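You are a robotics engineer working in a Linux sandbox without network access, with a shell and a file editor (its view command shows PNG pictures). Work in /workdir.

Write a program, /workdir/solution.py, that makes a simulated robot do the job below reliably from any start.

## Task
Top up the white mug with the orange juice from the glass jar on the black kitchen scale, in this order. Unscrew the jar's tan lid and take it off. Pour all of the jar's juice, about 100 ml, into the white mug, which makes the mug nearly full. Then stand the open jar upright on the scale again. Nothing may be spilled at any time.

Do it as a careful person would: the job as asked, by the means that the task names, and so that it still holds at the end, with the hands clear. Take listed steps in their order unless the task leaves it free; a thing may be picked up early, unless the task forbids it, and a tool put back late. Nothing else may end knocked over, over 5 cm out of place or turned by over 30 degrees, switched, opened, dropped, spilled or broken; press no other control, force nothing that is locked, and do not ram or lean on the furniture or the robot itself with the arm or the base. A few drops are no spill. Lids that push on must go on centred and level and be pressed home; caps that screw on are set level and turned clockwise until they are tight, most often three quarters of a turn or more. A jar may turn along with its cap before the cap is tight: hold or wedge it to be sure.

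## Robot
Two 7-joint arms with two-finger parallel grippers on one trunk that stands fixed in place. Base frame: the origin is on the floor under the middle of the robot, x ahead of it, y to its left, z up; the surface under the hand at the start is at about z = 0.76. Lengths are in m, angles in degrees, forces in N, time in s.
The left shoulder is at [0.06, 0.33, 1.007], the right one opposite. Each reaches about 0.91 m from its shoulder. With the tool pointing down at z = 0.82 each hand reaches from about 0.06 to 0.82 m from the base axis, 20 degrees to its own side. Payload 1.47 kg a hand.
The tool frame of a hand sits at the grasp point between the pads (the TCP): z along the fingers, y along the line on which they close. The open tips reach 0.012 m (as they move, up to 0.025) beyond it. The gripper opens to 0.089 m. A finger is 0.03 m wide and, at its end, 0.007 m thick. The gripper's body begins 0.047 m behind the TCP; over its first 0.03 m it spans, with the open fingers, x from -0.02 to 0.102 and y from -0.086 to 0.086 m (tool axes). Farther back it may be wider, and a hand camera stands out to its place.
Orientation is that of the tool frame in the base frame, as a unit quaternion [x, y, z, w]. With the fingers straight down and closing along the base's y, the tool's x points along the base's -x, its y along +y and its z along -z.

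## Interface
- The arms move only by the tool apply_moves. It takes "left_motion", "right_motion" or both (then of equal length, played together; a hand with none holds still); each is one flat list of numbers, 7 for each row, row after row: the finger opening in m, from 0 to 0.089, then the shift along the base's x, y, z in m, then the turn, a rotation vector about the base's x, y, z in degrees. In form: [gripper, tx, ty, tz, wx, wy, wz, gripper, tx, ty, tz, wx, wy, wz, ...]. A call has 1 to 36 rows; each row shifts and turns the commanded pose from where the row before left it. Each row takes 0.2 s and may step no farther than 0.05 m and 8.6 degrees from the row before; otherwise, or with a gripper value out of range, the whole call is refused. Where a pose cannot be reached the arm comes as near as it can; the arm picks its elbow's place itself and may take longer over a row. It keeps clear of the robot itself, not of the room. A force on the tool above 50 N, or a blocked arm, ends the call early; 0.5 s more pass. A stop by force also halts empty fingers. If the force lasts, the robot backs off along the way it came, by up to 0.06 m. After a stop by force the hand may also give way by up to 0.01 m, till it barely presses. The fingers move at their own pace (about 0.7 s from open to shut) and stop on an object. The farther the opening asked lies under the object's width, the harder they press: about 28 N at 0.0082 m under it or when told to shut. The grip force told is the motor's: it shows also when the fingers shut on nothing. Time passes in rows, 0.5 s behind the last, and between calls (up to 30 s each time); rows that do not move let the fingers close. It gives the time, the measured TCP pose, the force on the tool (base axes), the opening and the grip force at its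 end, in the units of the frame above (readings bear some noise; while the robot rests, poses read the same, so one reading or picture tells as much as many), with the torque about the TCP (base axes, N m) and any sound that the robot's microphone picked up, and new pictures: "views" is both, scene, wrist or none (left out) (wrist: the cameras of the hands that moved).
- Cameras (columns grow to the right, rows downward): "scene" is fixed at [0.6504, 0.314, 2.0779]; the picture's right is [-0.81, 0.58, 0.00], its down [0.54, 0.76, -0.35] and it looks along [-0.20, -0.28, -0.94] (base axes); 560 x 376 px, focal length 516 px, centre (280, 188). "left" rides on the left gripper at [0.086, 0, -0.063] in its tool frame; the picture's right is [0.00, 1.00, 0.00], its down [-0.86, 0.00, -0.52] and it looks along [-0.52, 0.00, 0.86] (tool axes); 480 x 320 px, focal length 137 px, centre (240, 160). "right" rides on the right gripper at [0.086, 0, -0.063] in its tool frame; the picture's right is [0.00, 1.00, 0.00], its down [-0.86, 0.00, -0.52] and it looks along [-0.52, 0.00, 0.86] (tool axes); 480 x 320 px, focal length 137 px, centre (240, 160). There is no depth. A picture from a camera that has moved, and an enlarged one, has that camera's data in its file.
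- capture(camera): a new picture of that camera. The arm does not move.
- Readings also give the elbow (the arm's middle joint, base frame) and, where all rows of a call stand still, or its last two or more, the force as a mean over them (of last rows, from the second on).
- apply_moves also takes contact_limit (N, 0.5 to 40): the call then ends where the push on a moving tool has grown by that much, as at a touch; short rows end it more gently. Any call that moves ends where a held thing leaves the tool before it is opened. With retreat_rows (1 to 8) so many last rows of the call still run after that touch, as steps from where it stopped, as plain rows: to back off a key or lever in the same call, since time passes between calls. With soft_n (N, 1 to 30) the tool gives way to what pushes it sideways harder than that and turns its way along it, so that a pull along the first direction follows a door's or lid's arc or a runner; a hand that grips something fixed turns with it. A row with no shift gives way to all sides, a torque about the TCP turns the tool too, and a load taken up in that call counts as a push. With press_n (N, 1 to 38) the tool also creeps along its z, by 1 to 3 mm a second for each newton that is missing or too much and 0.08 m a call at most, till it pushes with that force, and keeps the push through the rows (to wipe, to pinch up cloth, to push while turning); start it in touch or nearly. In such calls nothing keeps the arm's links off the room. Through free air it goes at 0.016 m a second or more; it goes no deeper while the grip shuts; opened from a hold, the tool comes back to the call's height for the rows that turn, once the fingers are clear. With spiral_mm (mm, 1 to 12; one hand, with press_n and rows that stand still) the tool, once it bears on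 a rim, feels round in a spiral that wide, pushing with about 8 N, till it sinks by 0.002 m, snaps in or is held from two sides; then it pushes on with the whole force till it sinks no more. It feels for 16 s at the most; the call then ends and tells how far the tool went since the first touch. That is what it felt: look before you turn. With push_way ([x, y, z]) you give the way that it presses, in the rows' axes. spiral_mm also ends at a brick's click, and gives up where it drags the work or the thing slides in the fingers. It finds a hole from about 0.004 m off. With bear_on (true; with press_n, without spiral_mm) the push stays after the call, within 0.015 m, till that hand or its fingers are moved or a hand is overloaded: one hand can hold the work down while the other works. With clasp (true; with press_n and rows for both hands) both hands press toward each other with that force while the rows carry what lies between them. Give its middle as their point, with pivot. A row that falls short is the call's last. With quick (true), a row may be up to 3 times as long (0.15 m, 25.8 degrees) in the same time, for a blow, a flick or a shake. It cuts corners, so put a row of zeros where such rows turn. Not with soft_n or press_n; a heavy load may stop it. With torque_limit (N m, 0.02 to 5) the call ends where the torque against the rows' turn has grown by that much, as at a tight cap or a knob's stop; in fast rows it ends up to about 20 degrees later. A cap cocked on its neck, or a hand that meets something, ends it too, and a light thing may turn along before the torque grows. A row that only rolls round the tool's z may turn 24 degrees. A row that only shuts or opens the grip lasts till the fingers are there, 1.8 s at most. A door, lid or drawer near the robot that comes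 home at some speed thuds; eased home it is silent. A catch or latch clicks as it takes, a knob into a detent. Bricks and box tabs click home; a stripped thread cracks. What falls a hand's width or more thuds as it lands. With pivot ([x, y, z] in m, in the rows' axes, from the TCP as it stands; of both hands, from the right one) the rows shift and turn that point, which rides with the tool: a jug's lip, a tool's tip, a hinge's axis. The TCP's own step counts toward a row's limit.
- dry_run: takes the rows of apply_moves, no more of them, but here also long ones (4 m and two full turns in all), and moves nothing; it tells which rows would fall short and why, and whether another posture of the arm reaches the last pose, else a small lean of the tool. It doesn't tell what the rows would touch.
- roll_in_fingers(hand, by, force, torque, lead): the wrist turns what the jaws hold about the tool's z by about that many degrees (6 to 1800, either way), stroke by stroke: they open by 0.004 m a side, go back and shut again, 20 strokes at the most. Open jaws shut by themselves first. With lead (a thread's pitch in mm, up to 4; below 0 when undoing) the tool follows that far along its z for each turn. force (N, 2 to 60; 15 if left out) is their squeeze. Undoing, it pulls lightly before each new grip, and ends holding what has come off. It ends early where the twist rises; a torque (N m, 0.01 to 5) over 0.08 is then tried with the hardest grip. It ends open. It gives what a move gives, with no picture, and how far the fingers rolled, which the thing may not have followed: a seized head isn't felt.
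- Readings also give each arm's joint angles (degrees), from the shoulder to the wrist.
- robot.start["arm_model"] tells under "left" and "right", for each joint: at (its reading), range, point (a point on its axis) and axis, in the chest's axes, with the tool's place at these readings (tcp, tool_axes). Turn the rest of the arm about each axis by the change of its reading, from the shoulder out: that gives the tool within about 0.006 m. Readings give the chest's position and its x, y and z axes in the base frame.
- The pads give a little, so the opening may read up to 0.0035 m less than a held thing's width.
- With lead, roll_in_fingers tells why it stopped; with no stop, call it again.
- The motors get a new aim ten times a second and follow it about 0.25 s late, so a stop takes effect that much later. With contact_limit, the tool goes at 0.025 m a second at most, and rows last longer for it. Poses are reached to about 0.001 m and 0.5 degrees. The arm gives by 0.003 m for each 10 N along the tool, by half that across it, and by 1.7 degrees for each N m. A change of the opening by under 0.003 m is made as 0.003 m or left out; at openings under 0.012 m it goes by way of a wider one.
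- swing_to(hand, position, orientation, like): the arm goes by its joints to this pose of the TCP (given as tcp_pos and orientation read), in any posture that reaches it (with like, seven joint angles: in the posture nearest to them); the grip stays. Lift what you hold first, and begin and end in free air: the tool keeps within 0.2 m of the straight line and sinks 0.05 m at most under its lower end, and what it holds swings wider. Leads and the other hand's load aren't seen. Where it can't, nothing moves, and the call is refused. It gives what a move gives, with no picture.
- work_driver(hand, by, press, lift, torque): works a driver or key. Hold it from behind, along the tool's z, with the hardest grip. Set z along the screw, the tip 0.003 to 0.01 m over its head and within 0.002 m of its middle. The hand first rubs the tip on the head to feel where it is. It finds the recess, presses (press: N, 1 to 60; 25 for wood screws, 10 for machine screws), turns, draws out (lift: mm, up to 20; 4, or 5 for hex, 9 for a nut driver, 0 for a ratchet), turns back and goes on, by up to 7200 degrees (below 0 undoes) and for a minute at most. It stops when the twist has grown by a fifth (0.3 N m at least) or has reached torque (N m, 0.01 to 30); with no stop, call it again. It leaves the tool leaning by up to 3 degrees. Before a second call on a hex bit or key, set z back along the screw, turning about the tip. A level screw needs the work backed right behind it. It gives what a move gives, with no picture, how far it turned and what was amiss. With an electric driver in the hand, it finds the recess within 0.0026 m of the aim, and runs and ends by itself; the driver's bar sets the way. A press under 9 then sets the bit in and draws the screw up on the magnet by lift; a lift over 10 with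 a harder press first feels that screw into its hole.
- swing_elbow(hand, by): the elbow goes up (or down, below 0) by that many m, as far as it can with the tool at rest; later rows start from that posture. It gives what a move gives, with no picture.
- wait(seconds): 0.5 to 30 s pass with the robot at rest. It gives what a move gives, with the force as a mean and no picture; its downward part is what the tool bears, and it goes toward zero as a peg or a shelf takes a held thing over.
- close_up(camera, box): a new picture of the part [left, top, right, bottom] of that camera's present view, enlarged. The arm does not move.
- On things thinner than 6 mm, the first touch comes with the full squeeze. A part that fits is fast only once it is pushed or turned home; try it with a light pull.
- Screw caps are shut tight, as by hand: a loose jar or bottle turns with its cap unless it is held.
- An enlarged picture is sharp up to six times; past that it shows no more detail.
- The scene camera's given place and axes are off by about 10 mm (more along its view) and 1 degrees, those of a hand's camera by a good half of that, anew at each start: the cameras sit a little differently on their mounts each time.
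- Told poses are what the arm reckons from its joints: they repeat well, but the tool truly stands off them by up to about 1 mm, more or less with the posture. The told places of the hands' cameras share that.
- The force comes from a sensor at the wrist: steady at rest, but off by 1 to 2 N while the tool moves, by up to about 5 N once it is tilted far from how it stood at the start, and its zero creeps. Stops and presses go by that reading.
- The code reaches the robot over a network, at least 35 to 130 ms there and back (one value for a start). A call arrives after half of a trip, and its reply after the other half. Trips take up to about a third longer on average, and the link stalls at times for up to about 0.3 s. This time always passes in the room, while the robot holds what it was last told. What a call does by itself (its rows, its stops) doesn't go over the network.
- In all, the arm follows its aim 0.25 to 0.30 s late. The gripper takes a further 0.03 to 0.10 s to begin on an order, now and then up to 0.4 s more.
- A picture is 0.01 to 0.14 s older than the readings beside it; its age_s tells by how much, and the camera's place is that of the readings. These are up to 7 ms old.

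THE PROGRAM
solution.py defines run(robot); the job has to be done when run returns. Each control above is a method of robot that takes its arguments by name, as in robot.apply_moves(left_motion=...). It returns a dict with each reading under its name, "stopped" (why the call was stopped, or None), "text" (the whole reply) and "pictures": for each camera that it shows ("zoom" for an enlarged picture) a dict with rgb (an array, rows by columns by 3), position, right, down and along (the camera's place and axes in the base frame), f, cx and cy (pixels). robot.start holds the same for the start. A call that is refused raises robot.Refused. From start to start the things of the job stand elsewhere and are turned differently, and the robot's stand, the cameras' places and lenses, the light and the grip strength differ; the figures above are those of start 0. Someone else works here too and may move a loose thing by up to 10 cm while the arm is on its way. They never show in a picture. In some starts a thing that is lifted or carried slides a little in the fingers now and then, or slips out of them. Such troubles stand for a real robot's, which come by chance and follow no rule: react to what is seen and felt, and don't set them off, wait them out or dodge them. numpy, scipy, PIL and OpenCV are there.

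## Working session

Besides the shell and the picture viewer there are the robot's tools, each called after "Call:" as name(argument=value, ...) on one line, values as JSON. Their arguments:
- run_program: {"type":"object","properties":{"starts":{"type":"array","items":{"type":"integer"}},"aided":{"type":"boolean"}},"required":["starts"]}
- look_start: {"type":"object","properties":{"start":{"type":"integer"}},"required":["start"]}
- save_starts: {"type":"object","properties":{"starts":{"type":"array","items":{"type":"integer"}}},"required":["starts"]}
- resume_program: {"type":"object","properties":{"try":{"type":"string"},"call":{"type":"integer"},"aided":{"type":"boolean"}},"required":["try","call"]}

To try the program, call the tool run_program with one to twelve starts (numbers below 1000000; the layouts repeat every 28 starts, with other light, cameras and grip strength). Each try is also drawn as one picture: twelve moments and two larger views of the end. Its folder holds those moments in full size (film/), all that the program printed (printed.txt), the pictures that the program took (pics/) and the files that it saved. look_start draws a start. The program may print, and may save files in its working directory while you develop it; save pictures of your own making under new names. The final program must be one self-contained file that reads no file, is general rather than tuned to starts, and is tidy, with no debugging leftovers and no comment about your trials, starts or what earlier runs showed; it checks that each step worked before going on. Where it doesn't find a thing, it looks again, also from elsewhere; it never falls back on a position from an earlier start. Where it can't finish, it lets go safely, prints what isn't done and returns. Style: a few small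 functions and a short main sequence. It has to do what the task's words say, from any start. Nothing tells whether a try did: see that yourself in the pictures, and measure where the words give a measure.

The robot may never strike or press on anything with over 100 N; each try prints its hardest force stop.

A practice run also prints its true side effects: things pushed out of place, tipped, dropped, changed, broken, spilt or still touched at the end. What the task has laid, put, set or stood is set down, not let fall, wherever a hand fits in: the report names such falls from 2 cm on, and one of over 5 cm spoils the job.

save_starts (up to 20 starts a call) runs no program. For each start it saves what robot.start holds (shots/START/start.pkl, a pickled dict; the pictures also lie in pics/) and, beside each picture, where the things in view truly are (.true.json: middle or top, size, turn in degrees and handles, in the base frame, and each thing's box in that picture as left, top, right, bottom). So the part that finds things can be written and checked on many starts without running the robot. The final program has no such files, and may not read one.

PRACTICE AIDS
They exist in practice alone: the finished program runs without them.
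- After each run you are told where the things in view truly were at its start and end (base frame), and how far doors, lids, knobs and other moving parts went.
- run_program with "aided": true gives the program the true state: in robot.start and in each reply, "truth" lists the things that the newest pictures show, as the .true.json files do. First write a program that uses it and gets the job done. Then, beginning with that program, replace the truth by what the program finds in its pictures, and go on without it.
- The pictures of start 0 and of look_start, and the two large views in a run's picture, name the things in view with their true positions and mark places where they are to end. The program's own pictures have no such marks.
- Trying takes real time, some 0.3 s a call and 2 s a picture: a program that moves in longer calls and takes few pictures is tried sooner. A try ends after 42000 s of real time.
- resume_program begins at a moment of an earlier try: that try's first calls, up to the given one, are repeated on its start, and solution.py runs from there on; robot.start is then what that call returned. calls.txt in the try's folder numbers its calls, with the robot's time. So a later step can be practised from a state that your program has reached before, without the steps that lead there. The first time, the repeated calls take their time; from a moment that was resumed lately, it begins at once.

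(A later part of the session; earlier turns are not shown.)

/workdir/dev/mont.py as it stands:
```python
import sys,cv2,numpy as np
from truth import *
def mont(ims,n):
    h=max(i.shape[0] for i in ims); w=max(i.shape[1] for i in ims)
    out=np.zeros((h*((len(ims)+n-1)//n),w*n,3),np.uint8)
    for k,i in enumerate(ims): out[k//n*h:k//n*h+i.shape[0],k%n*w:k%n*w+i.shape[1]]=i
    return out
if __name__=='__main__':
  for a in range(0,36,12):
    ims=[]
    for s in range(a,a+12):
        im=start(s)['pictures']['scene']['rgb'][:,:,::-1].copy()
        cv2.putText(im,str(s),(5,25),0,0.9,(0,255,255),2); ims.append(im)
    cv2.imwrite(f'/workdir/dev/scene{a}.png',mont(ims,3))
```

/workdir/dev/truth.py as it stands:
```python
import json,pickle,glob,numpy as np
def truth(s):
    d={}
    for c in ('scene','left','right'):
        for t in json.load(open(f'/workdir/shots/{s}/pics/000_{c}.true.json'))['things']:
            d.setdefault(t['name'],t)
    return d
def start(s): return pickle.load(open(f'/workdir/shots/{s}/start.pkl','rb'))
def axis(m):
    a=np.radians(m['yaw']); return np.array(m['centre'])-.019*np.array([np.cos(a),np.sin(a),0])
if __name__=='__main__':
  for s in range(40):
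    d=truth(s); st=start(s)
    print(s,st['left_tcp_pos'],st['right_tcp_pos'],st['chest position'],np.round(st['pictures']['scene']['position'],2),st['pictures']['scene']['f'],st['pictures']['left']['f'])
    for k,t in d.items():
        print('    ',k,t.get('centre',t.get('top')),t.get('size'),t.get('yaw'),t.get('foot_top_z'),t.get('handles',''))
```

View /workdir/dev/z.png

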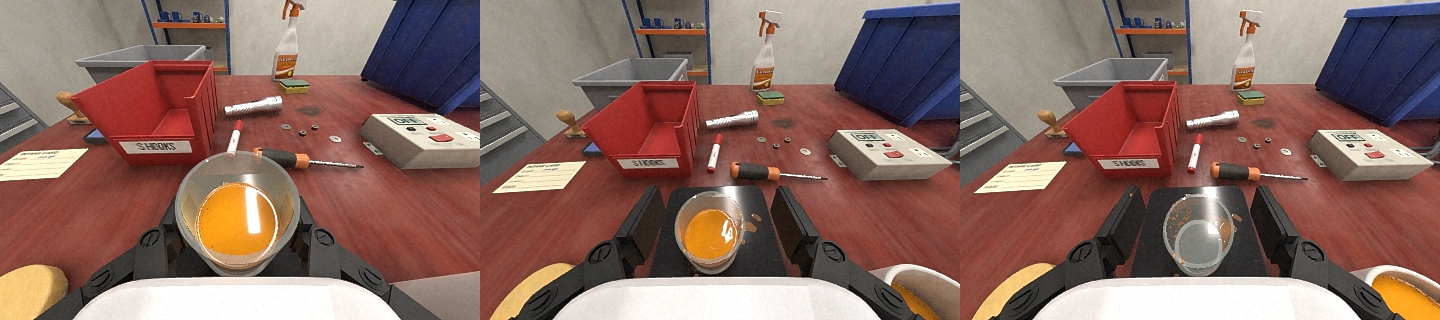

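Call:
run_program(starts=[300,301,302,303,304,305,306,307,308,309,310,311])

```text
start 300: the program ran to its end; ended at 145 s after 75 calls; force stops 0; side effects: none; picture: runs/038_start300/film.png
truly, at the start (base frame, m): frosted glass jar middle [0.678, 0.2, 0.815], turned -90.0 degrees; mug middle [0.561, -0.052, 0.807], turned -24.0 degrees; kitchen scale pan top [0.678, 0.2, 0.778], turned -90.0 degrees
truly, at the end (base frame, m): frosted glass jar middle [0.677, 0.199, 0.815], turned -86.0 degrees; mug middle [0.561, -0.052, 0.807], turned -24.0 degrees; kitchen scale pan top [0.678, 0.2, 0.778], turned -90.0 degrees; kitchen scale tare button middle [0.574, 0.145, 0.779], slid to -0.0 (shut 0.0, open 0.002); kitchen scale middle [0.66, 0.2, 0.769], turned -90.0 degrees; lid middle [0.627, 0.394, 0.773], turned -175.0 degrees; cross screwdriver middle [0.8, 0.07, 0.775], turned -96.0 degrees; marker pen middle [0.88, 0.2, 0.769], turned -10.0 degrees; steel nut middle [0.9, 0.04, 0.764], turned -59.0 degrees; hook bin middle [0.92, 0.325, 0.822], turned -90.0 degrees; steel washer middle [0.88, -0.03, 0.761], turned -33.0 degrees; test box switch middle [0.809, -0.15, 0.812], turned to -12.0 degrees (shut -12.0, open 12.0); black test button middle [0.84, -0.128, 0.812], slid to -0.0 (shut 0.0, open 0.002); steel washer middle [0.935, 0.07, 0.761], turned -81.0 degrees
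truly, parts that move: kitchen scale tare button slides from 0 (shut) to 2 (open) mm: -0 at the start, -0 to -0 on the way, -0 at the end; black test button slides from 0 (shut) to 2 (open) mm: -0 at the start, -0 to -0 on the way, -0 at the end; test box switch turns from -12 (shut) to 12 (open) degrees: -12 at the start, -12 to -12 on the way, -12 at the end; red reset button slides from 0 (shut) to 2 (open) mm: -0 at the start, -0 to -0 on the way, -0 at the end; front test outlet slides from 0 (shut) to 0 (open) mm: -0 at the start, -0 to -0 on the way, -0 at the end; rear test outlet slides from 0 (shut) to 0 (open) mm: -0 at the start, -0 to -0 on the way, -0 at the end

start 301: the program ran to its end; ended at 147 s after 76 calls; force stops 0; side effects: none; picture: runs/038_start301/film.png
truly, at the start (base frame, m): frosted glass jar middle [0.628, 0.2, 0.815], turned -90.0 degrees; mug middle [0.54, -0.08, 0.807], turned -130.0 degrees; kitchen scale pan top [0.628, 0.2, 0.778], turned -90.0 degrees; lid middle [0.628, 0.2, 0.855], turned -90.0 degrees; kitchen scale tare button middle [0.524, 0.145, 0.779], slid to -0.0 (shut 0.0, open 0.002)
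truly, at the end (base frame, m): frosted glass jar middle [0.629, 0.201, 0.815], turned -85.0 degrees; mug middle [0.54, -0.08, 0.807], turned -130.0 degrees; kitchen scale pan top [0.628, 0.2, 0.778], turned -90.0 degrees; kitchen scale tare button middle [0.524, 0.145, 0.779], slid to -0.0 (shut 0.0, open 0.002); kitchen scale middle [0.61, 0.2, 0.769], turned -90.0 degrees; lid middle [0.58, 0.396, 0.773], turned -169.0 degrees; cross screwdriver middle [0.75, 0.07, 0.775], turned -96.0 degrees; marker pen middle [0.83, 0.2, 0.769], turned -10.0 degrees; steel nut middle [0.85, 0.04, 0.764], turned -59.0 degrees; hook bin middle [0.87, 0.325, 0.822], turned -90.0 degrees; steel washer middle [0.83, -0.03, 0.761], turned -33.0 degrees; test box switch middle [0.759, -0.15, 0.812], turned to -12.0 degrees (shut -12.0, open 12.0); steel washer middle [0.885, 0.07, 0.761], turned -81.0 degrees
truly, parts that move: kitchen scale tare button slides from 0 (shut) to 2 (open) mm: -0 at the start, -0 to -0 on the way, -0 at the end; test box switch turns from -12 (shut) to 12 (open) degrees: -12 at the start, -12 to -12 on the way, -12 at the end; black test button slides from 0 (shut) to 2 (open) mm: -0 at the start, -0 to -0 on the way, -0 at the end; red reset button slides from 0 (shut) to 2 (open) mm: -0 at the start, -0 to -0 on the way, -0 at the end; front test outlet slides from 0 (shut) to 0 (open) mm: -0 at the start, -0 to -0 on the way, -0 at the end; rear test outlet slides from 0 (shut) to 0 (open) mm: -0 at the start, -0 to -0 on the way, -0 at the end

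start 302: the program ran to its end; ended at 146 s after 75 calls; force stops 0; side effects: none; picture: runs/038_start302/film.png
truly, at the start (base frame, m): frosted glass jar middle [0.678, 0.1, 0.815], turned -90.0 degrees; mug middle [0.603, -0.149, 0.807], turned -175.0 degrees; kitchen scale pan top [0.678, 0.1, 0.778], turned -90.0 degrees
truly, at the end (base frame, m): frosted glass jar middle [0.679, 0.099, 0.815], turned -92.0 degrees; mug middle [0.603, -0.149, 0.807], turned -175.0 degrees; kitchen scale pan top [0.678, 0.1, 0.778], turned -90.0 degrees; kitchen scale tare button middle [0.574, 0.045, 0.779], slid to -0.0 (shut 0.0, open 0.002); kitchen scale middle [0.66, 0.1, 0.769], turned -90.0 degrees; lid middle [0.628, 0.294, 0.773], turned -172.0 degrees; cross screwdriver middle [0.8, -0.03, 0.775], turned -96.0 degrees; marker pen middle [0.88, 0.1, 0.769], turned -10.0 degrees; steel nut middle [0.9, -0.06, 0.764], turned -59.0 degrees; hook bin middle [0.92, 0.225, 0.822], turned -90.0 degrees; steel washer middle [0.88, -0.13, 0.761], turned -33.0 degrees; test box switch middle [0.809, -0.25, 0.812], turned to -12.0 degrees (shut -12.0, open 12.0); steel washer middle [0.935, -0.03, 0.761], turned -81.0 degrees; black test button middle [0.84, -0.228, 0.812], slid to -0.0 (shut 0.0, open 0.002)
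truly, parts that move: kitchen scale tare button slides from 0 (shut) to 2 (open) mm: -0 at the start, -0 to -0 on the way, -0 at the end; test box switch turns from -12 (shut) to 12 (open) degrees: -12 at the start, -12 to -12 on the way, -12 at the end; black test button slides from 0 (shut) to 2 (open) mm: -0 at the start, -0 to -0 on the way, -0 at the end; front test outlet slides from 0 (shut) to 0 (open) mm: -0 at the start, -0 to -0 on the way, -0 at the end; red reset button slides from 0 (shut) to 2 (open) mm: -0 at the start, -0 to -0 on the way, -0 at the end; rear test outlet slides from 0 (shut) to 0 (open) mm: -0 at the start, -0 to -0 on the way, -0 at the end

start 303: the program ran to its end; ended at 144 s after 75 calls; force stops 0; side effects: none; picture: runs/038_start303/film.png
truly, at the start (base frame, m): frosted glass jar middle [0.678, 0.1, 0.815], turned -90.0 degrees; mug middle [0.725, -0.269, 0.807], turned -75.0 degrees; kitchen scale pan top [0.678, 0.1, 0.778], turned -90.0 degrees; kitchen scale tare button middle [0.574, 0.045, 0.779], slid to -0.0 (shut 0.0, open 0.002); lid middle [0.678, 0.1, 0.855], turned -90.0 degrees
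truly, at the end (base frame, m): frosted glass jar middle [0.682, 0.1, 0.815], turned -93.0 degrees; mug middle [0.725, -0.269, 0.807], turned -75.0 degrees; kitchen scale pan top [0.678, 0.1, 0.778], turned -90.0 degrees; kitchen scale tare button middle [0.574, 0.045, 0.779], slid to -0.0 (shut 0.0, open 0.002); kitchen scale middle [0.66, 0.1, 0.769], turned -90.0 degrees; lid middle [0.628, 0.294, 0.773], turned -171.0 degrees; cross screwdriver middle [0.8, -0.03, 0.775], turned -96.0 degrees; marker pen middle [0.88, 0.1, 0.769], turned -10.0 degrees; steel nut middle [0.9, -0.06, 0.764], turned -59.0 degrees; hook bin middle [0.92, 0.225, 0.822], turned -90.0 degrees; steel washer middle [0.88, -0.13, 0.761], turned -33.0 degrees; steel washer middle [0.935, -0.03, 0.761], turned -81.0 degrees; test box switch middle [0.809, -0.25, 0.812], turned to -12.0 degrees (shut -12.0, open 12.0); black test button middle [0.84, -0.228, 0.812], slid to -0.0 (shut 0.0, open 0.002)
truly, parts that move: kitchen scale tare button slides from 0 (shut) to 2 (open) mm: -0 at the start, -0 to -0 on the way, -0 at the end; black test button slides from 0 (shut) to 2 (open) mm: -0 at the start, -0 to -0 on the way, -0 at the end; test box switch turns from -12 (shut) to 12 (open) degrees: -12 at the start, -12 to -12 on the way, -12 at the end; front test outlet slides from 0 (shut) to 0 (open) mm: -0 at the start, -0 to -0 on the way, -0 at the end; red reset button slides from 0 (shut) to 2 (open) mm: -0 at the start, -0 to -0 on the way, -0 at the end; rear test outlet slides from 0 (shut) to 0 (open) mm: -0 at the start, -0 to -0 on the way, -0 at the end

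start 304: the program ran to its end; ended at 155 s after 84 calls; force stops 0; side effects: none; picture: runs/038_start304/film.png
truly, at the start (base frame, m): frosted glass jar middle [0.728, 0.15, 0.815], turned -90.0 degrees; mug middle [0.675, -0.156, 0.807], turned 76.0 degrees; kitchen scale pan top [0.728, 0.15, 0.778], turned -90.0 degrees
truly, at the end (base frame, m): frosted glass jar middle [0.73, 0.149, 0.815], turned -92.0 degrees; mug middle [0.675, -0.156, 0.807], turned 76.0 degrees; kitchen scale pan top [0.728, 0.15, 0.778], turned -90.0 degrees; kitchen scale tare button middle [0.624, 0.095, 0.779], slid to -0.0 (shut 0.0, open 0.002); kitchen scale middle [0.71, 0.15, 0.769], turned -90.0 degrees; lid middle [0.679, 0.345, 0.773], turned -172.0 degrees; cross screwdriver middle [0.85, 0.02, 0.775], turned -96.0 degrees; marker pen middle [0.93, 0.15, 0.769], turned -10.0 degrees; steel nut middle [0.95, -0.01, 0.764], turned -59.0 degrees; hook bin middle [0.97, 0.275, 0.822], turned -90.0 degrees; steel washer middle [0.93, -0.08, 0.761], turned -33.0 degrees; steel washer middle [0.985, 0.02, 0.761], turned -81.0 degrees; test box switch middle [0.859, -0.2, 0.812], turned to -12.0 degrees (shut -12.0, open 12.0)
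truly, parts that move: kitchen scale tare button slides from 0 (shut) to 2 (open) mm: -0 at the start, -0 to -0 on the way, -0 at the end; test box switch turns from -12 (shut) to 12 (open) degrees: -12 at the start, -12 to -12 on the way, -12 at the end; black test button slides from 0 (shut) to 2 (open) mm: -0 at the start, -0 to -0 on the way, -0 at the end; red reset button slides from 0 (shut) to 2 (open) mm: -0 at the start, -0 to -0 on the way, -0 at the end; front test outlet slides from 0 (shut) to 0 (open) mm: -0 at the start, -0 to -0 on the way, -0 at the end; rear test outlet slides from 0 (shut) to 0 (open) mm: -0 at the start, -0 to -0 on the way, -0 at the end

start 305: the program ran to its end; ended at 147 s after 75 calls; force stops 0; side effects: none; picture: runs/038_start305/film.png
truly, at the start (base frame, m): frosted glass jar middle [0.678, 0.15, 0.815], turned -90.0 degrees; mug middle [0.597, -0.091, 0.807], turned 64.0 degrees; kitchen scale pan top [0.678, 0.15, 0.778], turned -90.0 degrees; kitchen scale tare button middle [0.574, 0.095, 0.779], slid to -0.0 (shut 0.0, open 0.002); lid middle [0.678, 0.15, 0.855], turned -90.0 degrees
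truly, at the end (base frame, m): frosted glass jar middle [0.678, 0.15, 0.815], turned -90.0 degrees; mug middle [0.597, -0.091, 0.807], turned 64.0 degrees; kitchen scale pan top [0.678, 0.15, 0.778], turned -90.0 degrees; kitchen scale tare button middle [0.574, 0.095, 0.779], slid to -0.0 (shut 0.0, open 0.002); kitchen scale middle [0.66, 0.15, 0.769], turned -90.0 degrees; lid middle [0.629, 0.346, 0.773], turned -171.0 degrees; cross screwdriver middle [0.8, 0.02, 0.775], turned -96.0 degrees; marker pen middle [0.88, 0.15, 0.769], turned -10.0 degrees; steel nut middle [0.9, -0.01, 0.764], turned -59.0 degrees; hook bin middle [0.92, 0.275, 0.822], turned -90.0 degrees; steel washer middle [0.88, -0.08, 0.761], turned -33.0 degrees; test box switch middle [0.809, -0.2, 0.812], turned to -12.0 degrees (shut -12.0, open 12.0); steel washer middle [0.935, 0.02, 0.761], turned -81.0 degrees; black test button middle [0.84, -0.178, 0.812], slid to -0.0 (shut 0.0, open 0.002)
truly, parts that move: kitchen scale tare button slides from 0 (shut) to 2 (open) mm: -0 at the start, -0 to -0 on the way, -0 at the end; black test button slides from 0 (shut) to 2 (open) mm: -0 at the start, -0 to -0 on the way, -0 at the end; test box switch turns from -12 (shut) to 12 (open) degrees: -12 at the start, -12 to -12 on the way, -12 at the end; front test outlet slides from 0 (shut) to 0 (open) mm: -0 at the start, -0 to -0 on the way, -0 at the end; red reset button slides from 0 (shut) to 2 (open) mm: -0 at the start, -0 to -0 on the way, -0 at the end; rear test outlet slides from 0 (shut) to 0 (open) mm: -0 at the start, -0 to -0 on the way, -0 at the end

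start 306: the program ran to its end; ended at 166 s after 85 calls; force stops 0; side effects: none; picture: runs/038_start306/film.png
truly, at the start (base frame, m): frosted glass jar middle [0.778, 0.05, 0.815], turned -90.0 degrees; mug middle [0.77, -0.135, 0.807], turned -109.0 degrees; kitchen scale pan top [0.778, 0.05, 0.778], turned -90.0 degrees
truly, at the end (base frame, m): frosted glass jar middle [0.778, 0.05, 0.815], turned -90.0 degrees; mug middle [0.77, -0.135, 0.807], turned -109.0 degrees; kitchen scale pan top [0.778, 0.05, 0.778], turned -90.0 degrees; kitchen scale tare button middle [0.674, -0.005, 0.779], slid to -0.0 (shut 0.0, open 0.002); kitchen scale middle [0.76, 0.05, 0.769], turned -90.0 degrees; lid middle [0.727, 0.245, 0.773], turned -148.0 degrees; cross screwdriver middle [0.9, -0.08, 0.775], turned -96.0 degrees; marker pen middle [0.98, 0.05, 0.769], turned -10.0 degrees; hook bin middle [1.02, 0.175, 0.822], turned -90.0 degrees; steel nut middle [1.0, -0.11, 0.764], turned -59.0 degrees; steel washer middle [0.98, -0.18, 0.761], turned -33.0 degrees
truly, parts that move: kitchen scale tare button slides from 0 (shut) to 2 (open) mm: -0 at the start, -0 to -0 on the way, -0 at the end; black test button slides from 0 (shut) to 2 (open) mm: -0 at the start, -0 to -0 on the way, -0 at the end; test box switch turns from -12 (shut) to 12 (open) degrees: -12 at the start, -12 to -12 on the way, -12 at the end; red reset button slides from 0 (shut) to 2 (open) mm: -0 at the start, -0 to -0 on the way, -0 at the end; front test outlet slides from 0 (shut) to 0 (open) mm: -0 at the start, -0 to -0 on the way, -0 at the end; rear test outlet slides from 0 (shut) to 0 (open) mm: -0 at the start, -0 to -0 on the way, -0 at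 the end

start 307: the program ran to its end; ended at 144 s after 76 calls; force stops 0; side effects: none; picture: runs/038_start307/film.png
truly, at the start (base frame, m): frosted glass jar middle [0.728, 0.2, 0.815], turned -90.0 degrees; mug middle [0.724, -0.158, 0.807], turned 108.0 degrees; kitchen scale pan top [0.728, 0.2, 0.778], turned -90.0 degrees
truly, at the end (base frame, m): frosted glass jar middle [0.731, 0.203, 0.815], turned -92.0 degrees; mug middle [0.724, -0.158, 0.807], turned 108.0 degrees; kitchen scale pan top [0.728, 0.2, 0.778], turned -90.0 degrees; kitchen scale tare button middle [0.624, 0.145, 0.779], slid to -0.0 (shut 0.0, open 0.002); kitchen scale middle [0.71, 0.2, 0.769], turned -90.0 degrees; lid middle [0.679, 0.395, 0.773], turned -152.0 degrees; cross screwdriver middle [0.85, 0.07, 0.775], turned -96.0 degrees; marker pen middle [0.93, 0.2, 0.769], turned -10.0 degrees; steel nut middle [0.95, 0.04, 0.764], turned -59.0 degrees; hook bin middle [0.97, 0.325, 0.822], turned -90.0 degrees; steel washer middle [0.93, -0.03, 0.761], turned -33.0 degrees; steel washer middle [0.985, 0.07, 0.761], turned -81.0 degrees; test box switch middle [0.859, -0.15, 0.812], turned to -12.0 degrees (shut -12.0, open 12.0); black test button middle [0.89, -0.128, 0.812], slid to -0.0 (shut 0.0, open 0.002)
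truly, parts that move: kitchen scale tare button slides from 0 (shut) to 2 (open) mm: -0 at the start, -0 to -0 on the way, -0 at the end; test box switch turns from -12 (shut) to 12 (open) degrees: -12 at the start, -12 to -12 on the way, -12 at the end; black test button slides from 0 (shut) to 2 (open) mm: -0 at the start, -0 to -0 on the way, -0 at the end; red reset button slides from 0 (shut) to 2 (open) mm: -0 at the start, -0 to -0 on the way, -0 at the end; front test outlet slides from 0 (shut) to 0 (open) mm: -0 at the start, -0 to -0 on the way, -0 at the end; rear test outlet slides from 0 (shut) to 0 (open) mm: -0 at the start, -0 to -0 on the way, -0 at the end

start 308: the program ran to its end; ended at 150 s after 76 calls; force stops 0; side effects: none; picture: runs/038_start308/film.png
truly, at the start (base frame, m): frosted glass jar middle [0.578, 0.2, 0.815], turned -90.0 degrees; mug middle [0.475, -0.133, 0.807], turned -10.0 degrees; kitchen scale pan top [0.578, 0.2, 0.778], turned -90.0 degrees; lid middle [0.578, 0.2, 0.855], turned -90.0 degrees; kitchen scale tare button middle [0.474, 0.145, 0.779], slid to -0.0 (shut 0.0, open 0.002); kitchen scale middle [0.56, 0.2, 0.769], turned -90.0 degrees; test box switch middle [0.709, -0.15, 0.812], turned to -12.0 degrees (shut -12.0, open 12.0)
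truly, at the end (base frame, m): frosted glass jar middle [0.576, 0.198, 0.815], turned -82.0 degrees; mug middle [0.475, -0.133, 0.807], turned -10.0 degrees; kitchen scale pan top [0.578, 0.2, 0.778], turned -90.0 degrees; kitchen scale tare button middle [0.474, 0.145, 0.779], slid to -0.0 (shut 0.0, open 0.002); kitchen scale middle [0.56, 0.2, 0.769], turned -90.0 degrees; lid middle [0.523, 0.394, 0.773], turned -170.0 degrees; cross screwdriver middle [0.7, 0.07, 0.775], turned -96.0 degrees; marker pen middle [0.78, 0.2, 0.769], turned -10.0 degrees; steel nut middle [0.8, 0.04, 0.764], turned -59.0 degrees; hook bin middle [0.82, 0.325, 0.822], turned -90.0 degrees; steel washer middle [0.78, -0.03, 0.761], turned -33.0 degrees; test box switch middle [0.709, -0.15, 0.812], turned to -12.0 degrees (shut -12.0, open 12.0); black test button middle [0.74, -0.128, 0.812], slid to -0.0 (shut 0.0, open 0.002); steel washer middle [0.835, 0.07, 0.761], turned -81.0 degrees; steel nut middle [0.825, 0.0, 0.764], turned -33.0 degrees
truly, parts that move: kitchen scale tare button slides from 0 (shut) to 2 (open) mm: -0 at the start, -0 to -0 on the way, -0 at the end; test box switch turns from -12 (shut) to 12 (open) degrees: -12 at the start, -12 to -12 on the way, -12 at the end; black test button slides from 0 (shut) to 2 (open) mm: -0 at the start, -0 to -0 on the way, -0 at the end; red reset button slides from 0 (shut) to 2 (open) mm: -0 at the start, -0 to -0 on the way, -0 at the end; front test outlet slides from 0 (shut) to 0 (open) mm: -0 at the start, -0 to -0 on the way, -0 at the end; rear test outlet slides from 0 (shut) to 0 (open) mm: -0 at the start, -0 to -0 on the way, -0 at the end

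start 309: the program ran to its end; ended at 149 s after 76 calls; force stops 0; side effects: none; picture: runs/038_start309/film.png
truly, at the start (base frame, m): frosted glass jar middle [0.678, 0.25, 0.815], turned -90.0 degrees; mug middle [0.555, -0.122, 0.807], turned 114.0 degrees; kitchen scale pan top [0.678, 0.25, 0.778], turned -90.0 degrees
truly, at the end (base frame, m): frosted glass jar middle [0.677, 0.249, 0.815], turned -85.0 degrees; mug middle [0.555, -0.122, 0.807], turned 114.0 degrees; kitchen scale pan top [0.678, 0.25, 0.778], turned -90.0 degrees; kitchen scale tare button middle [0.574, 0.195, 0.779], slid to -0.0 (shut 0.0, open 0.002); kitchen scale middle [0.66, 0.25, 0.769], turned -90.0 degrees; lid middle [0.627, 0.445, 0.773], turned -169.0 degrees; cross screwdriver middle [0.8, 0.12, 0.775], turned -96.0 degrees; marker pen middle [0.88, 0.25, 0.769], turned -10.0 degrees; steel nut middle [0.9, 0.09, 0.764], turned -59.0 degrees; hook bin middle [0.92, 0.375, 0.822], turned -90.0 degrees; steel washer middle [0.88, 0.02, 0.761], turned -33.0 degrees; test box switch middle [0.809, -0.1, 0.812], turned to -12.0 degrees (shut -12.0, open 12.0); steel washer middle [0.935, 0.12, 0.761], turned -81.0 degrees
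truly, parts that move: kitchen scale tare button slides from 0 (shut) to 2 (open) mm: -0 at the start, -0 to -0 on the way, -0 at the end; test box switch turns from -12 (shut) to 12 (open) degrees: -12 at the start, -12 to -12 on the way, -12 at the end; black test button slides from 0 (shut) to 2 (open) mm: -0 at the start, -0 to -0 on the way, -0 at the end; red reset button slides from 0 (shut) to 2 (open) mm: -0 at the start, -0 to -0 on the way, -0 at the end; front test outlet slides from 0 (shut) to 0 (open) mm: -0 at the start, -0 to -0 on the way, -0 at the end; rear test outlet slides from 0 (shut) to 0 (open) mm: -0 at the start, -0 to -0 on the way, -0 at the end

start 310: the program ran to its end; ended at 146 s after 75 calls; force stops 0; side effects: none; picture: runs/038_start310/film.png
truly, at the start (base frame, m): frosted glass jar middle [0.678, 0.15, 0.815], turned -90.0 degrees; mug middle [0.667, -0.176, 0.807], turned -143.0 degrees; kitchen scale pan top [0.678, 0.15, 0.778], turned -90.0 degrees; kitchen scale tare button middle [0.574, 0.095, 0.779], slid to -0.0 (shut 0.0, open 0.002); lid middle [0.678, 0.15, 0.855], turned -90.0 degrees
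truly, at the end (base frame, m): frosted glass jar middle [0.679, 0.15, 0.815], turned -90.0 degrees; mug middle [0.667, -0.176, 0.807], turned -143.0 degrees; kitchen scale pan top [0.678, 0.15, 0.778], turned -90.0 degrees; kitchen scale tare button middle [0.574, 0.095, 0.779], slid to -0.0 (shut 0.0, open 0.002); kitchen scale middle [0.66, 0.15, 0.769], turned -90.0 degrees; lid middle [0.628, 0.345, 0.773], turned -167.0 degrees; cross screwdriver middle [0.8, 0.02, 0.775], turned -96.0 degrees; marker pen middle [0.88, 0.15, 0.769], turned -10.0 degrees; steel nut middle [0.9, -0.01, 0.764], turned -59.0 degrees; hook bin middle [0.92, 0.275, 0.822], turned -90.0 degrees; steel washer middle [0.88, -0.08, 0.761], turned -33.0 degrees; test box switch middle [0.809, -0.2, 0.812], turned to -12.0 degrees (shut -12.0, open 12.0); steel washer middle [0.935, 0.02, 0.761], turned -81.0 degrees; black test button middle [0.84, -0.178, 0.812], slid to -0.0 (shut 0.0, open 0.002)
truly, parts that move: kitchen scale tare button slides from 0 (shut) to 2 (open) mm: -0 at the start, -0 to -0 on the way, -0 at the end; black test button slides from 0 (shut) to 2 (open) mm: -0 at the start, -0 to -0 on the way, -0 at the end; test box switch turns from -12 (shut) to 12 (open) degrees: -12 at the start, -12 to -12 on the way, -12 at the end; front test outlet slides from 0 (shut) to 0 (open) mm: -0 at the start, -0 to -0 on the way, -0 at the end; red reset button slides from 0 (shut) to 2 (open) mm: -0 at the start, -0 to -0 on the way, -0 at the end; rear test outlet slides from 0 (shut) to 0 (open) mm: -0 at the start, -0 to -0 on the way, -0 at the end

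start 311: the program ran to its end; ended at 150 s after 75 calls; force stops 0; side effects: none; picture: runs/038_start311/film.png
truly, at the start (base frame, m): frosted glass jar middle [0.678, 0.2, 0.815], turned -90.0 degrees; mug middle [0.607, 0.037, 0.807], turned 85.0 degrees; kitchen scale pan top [0.678, 0.2, 0.778], turned -90.0 degrees; lid middle [0.678, 0.2, 0.855], turned -90.0 degrees; kitchen scale tare button middle [0.574, 0.145, 0.779], slid to -0.0 (shut 0.0, open 0.002)
truly, at the end (base frame, m): frosted glass jar middle [0.677, 0.199, 0.815], turned -87.0 degrees; mug middle [0.607, 0.037, 0.807], turned 85.0 degrees; kitchen scale pan top [0.678, 0.2, 0.778], turned -90.0 degrees; kitchen scale tare button middle [0.574, 0.145, 0.779], slid to -0.0 (shut 0.0, open 0.002); kitchen scale middle [0.66, 0.2, 0.769], turned -90.0 degrees; lid middle [0.627, 0.394, 0.773], turned -171.0 degrees; cross screwdriver middle [0.8, 0.07, 0.775], turned -96.0 degrees; marker pen middle [0.88, 0.2, 0.769], turned -10.0 degrees; steel nut middle [0.9, 0.04, 0.764], turned -59.0 degrees; hook bin middle [0.92, 0.325, 0.822], turned -90.0 degrees; steel washer middle [0.88, -0.03, 0.761], turned -33.0 degrees; test box switch middle [0.809, -0.15, 0.812], turned to -12.0 degrees (shut -12.0, open 12.0); black test button middle [0.84, -0.128, 0.812], slid to -0.0 (shut 0.0, open 0.002); steel washer middle [0.935, 0.07, 0.761], turned -81.0 degrees
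truly, parts that move: kitchen scale tare button slides from 0 (shut) to 2 (open) mm: -0 at the start, -0 to -0 on the way, -0 at the end; test box switch turns from -12 (shut) to 12 (open) degrees: -12 at the start, -12 to -12 on the way, -12 at the end; black test button slides from 0 (shut) to 2 (open) mm: -0 at the start, -0 to -0 on the way, -0 at the end; red reset button slides from 0 (shut) to 2 (open) mm: -0 at the start, -0 to -0 on the way, -0 at the end; front test outlet slides from 0 (shut) to 0 (open) mm: -0 at the start, -0 to -0 on the way, -0 at the end; rear test outlet slides from 0 (shut) to 0 (open) mm: -0 at the start, -0 to -0 on the way, -0 at the end
```

```bash
cd /workdir && cmp solution.py runs/038_start311/solution.py && echo same && cat runs/038_*/printed.txt | wc -c && cd dev && python - <<'E'
import glob,cv2
from mont import mont
ims=[]
for d in sorted(glob.glob('../runs/038_*')):
    a=cv2.imread(sorted(glob.glob(d+'/film/*.png'))[-1])[70:290,70:440]
    b=cv2.resize(cv2.imread(sorted(glob.glob(d+'/pics/*_zoom.png'))[-1]),(220,220))
    im=cv2.hconcat([a,b]); cv2.putText(im,d[-3:],(4,22),0,.8,(0,255,255),2); ims.append(im)
cv2.imwrite('z.png',mont(ims,3))
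E
```

```text
same
0
```

View /workdir/dev/z.png

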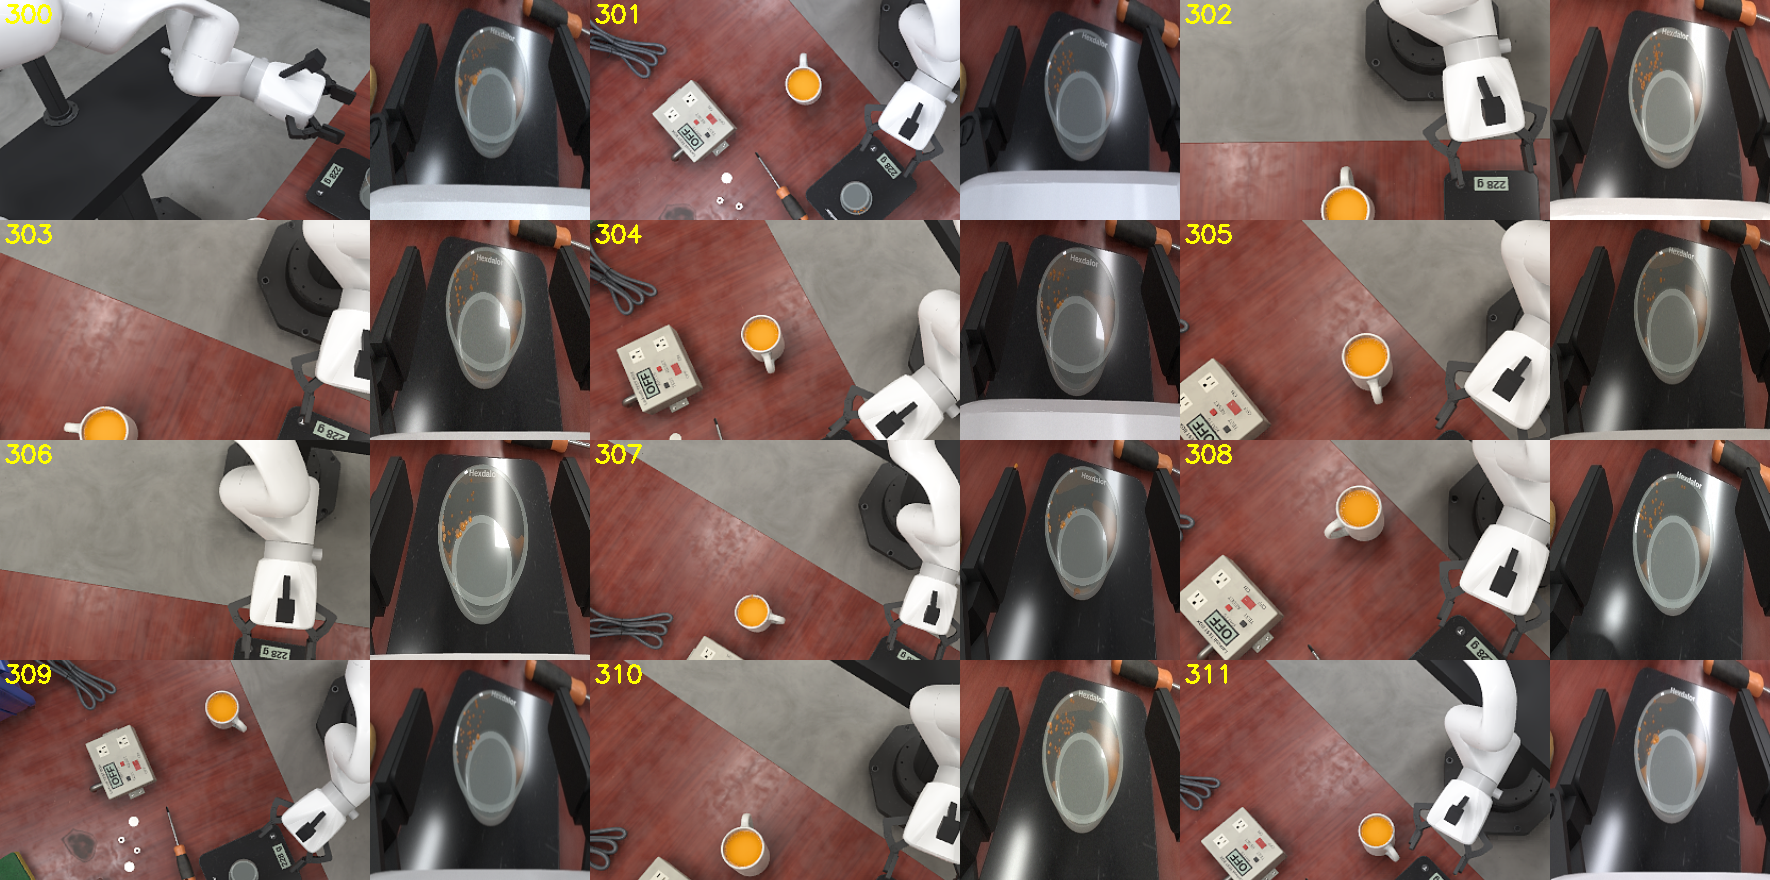

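```bash
cd /workdir/dev && python - <<'E'
import glob,cv2
from mont import mont
ims=[]
for s in (300,302,303,306,310):
    im=cv2.imread(sorted(glob.glob(f'../runs/038_start{s}/film/*.png'))[-1]); cv2.putText(im,str(s),(4,26),0,.9,(0,255,255),2); ims.append(im)
cv2.imwrite('z.png',mont(ims,3))
E
grep -nE "open\(|import os|imwrite|truth|start [0-9]" ../solution.py; grep -n "print(" ../solution.py
```

```text
448:        print("The lid slipped out of the fingers.")
493:            print("The jar slipped out of the fingers; juice may be spilled.")
566:        print(f"Not done: {', '.join(to_do)} ({trouble}).")
```

View /workdir/dev/z.png

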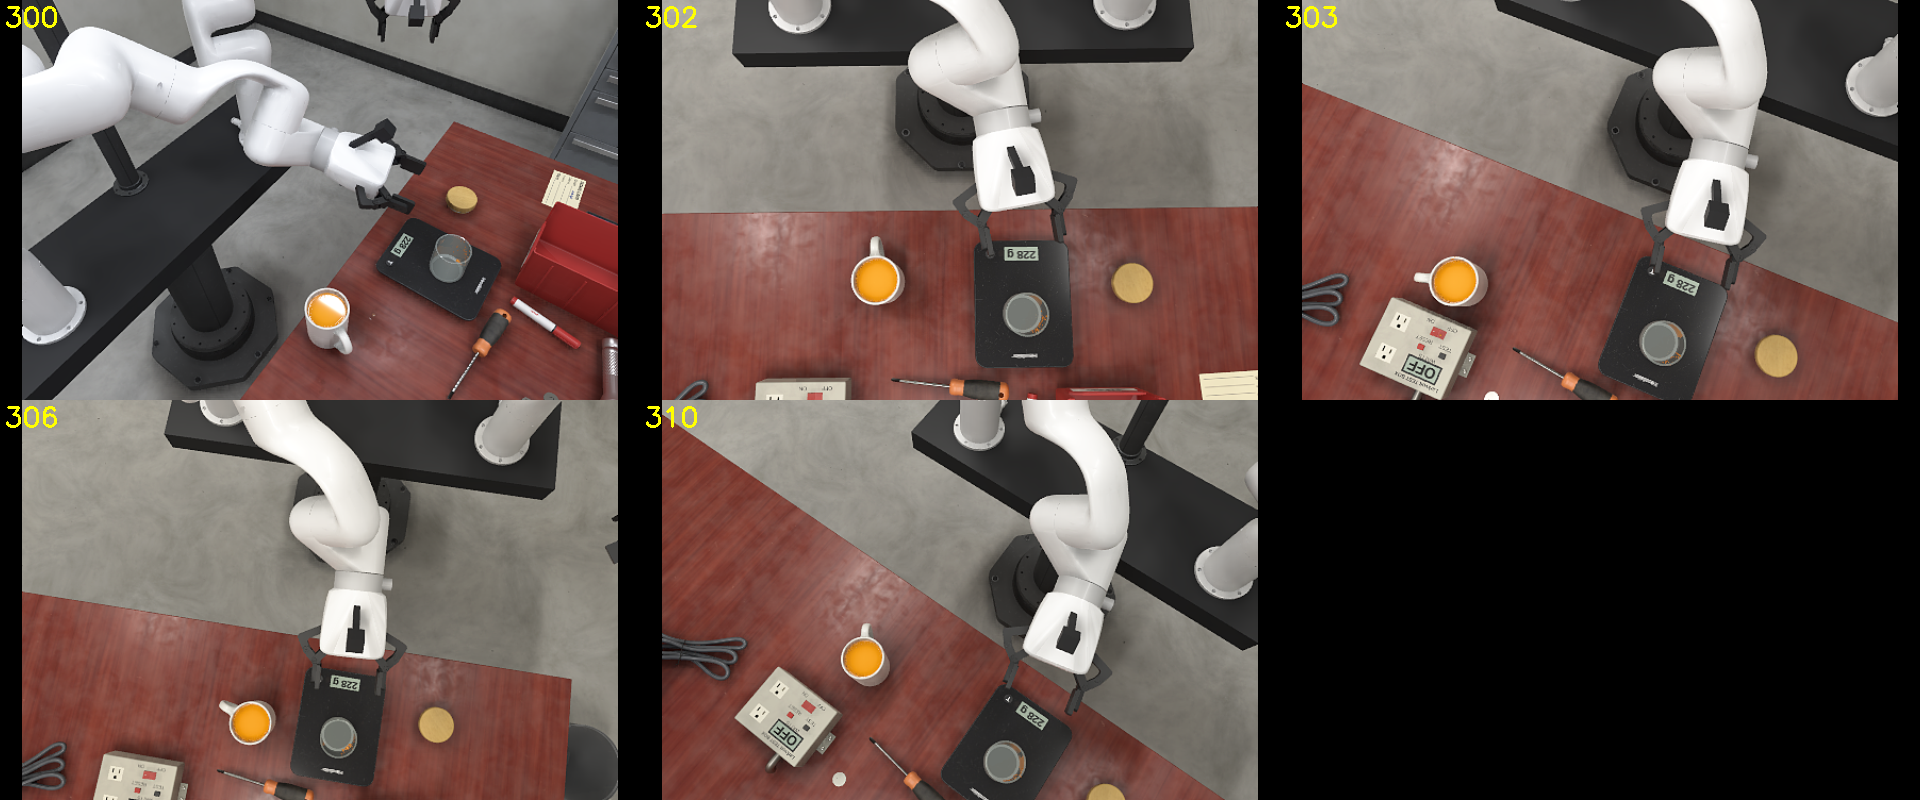

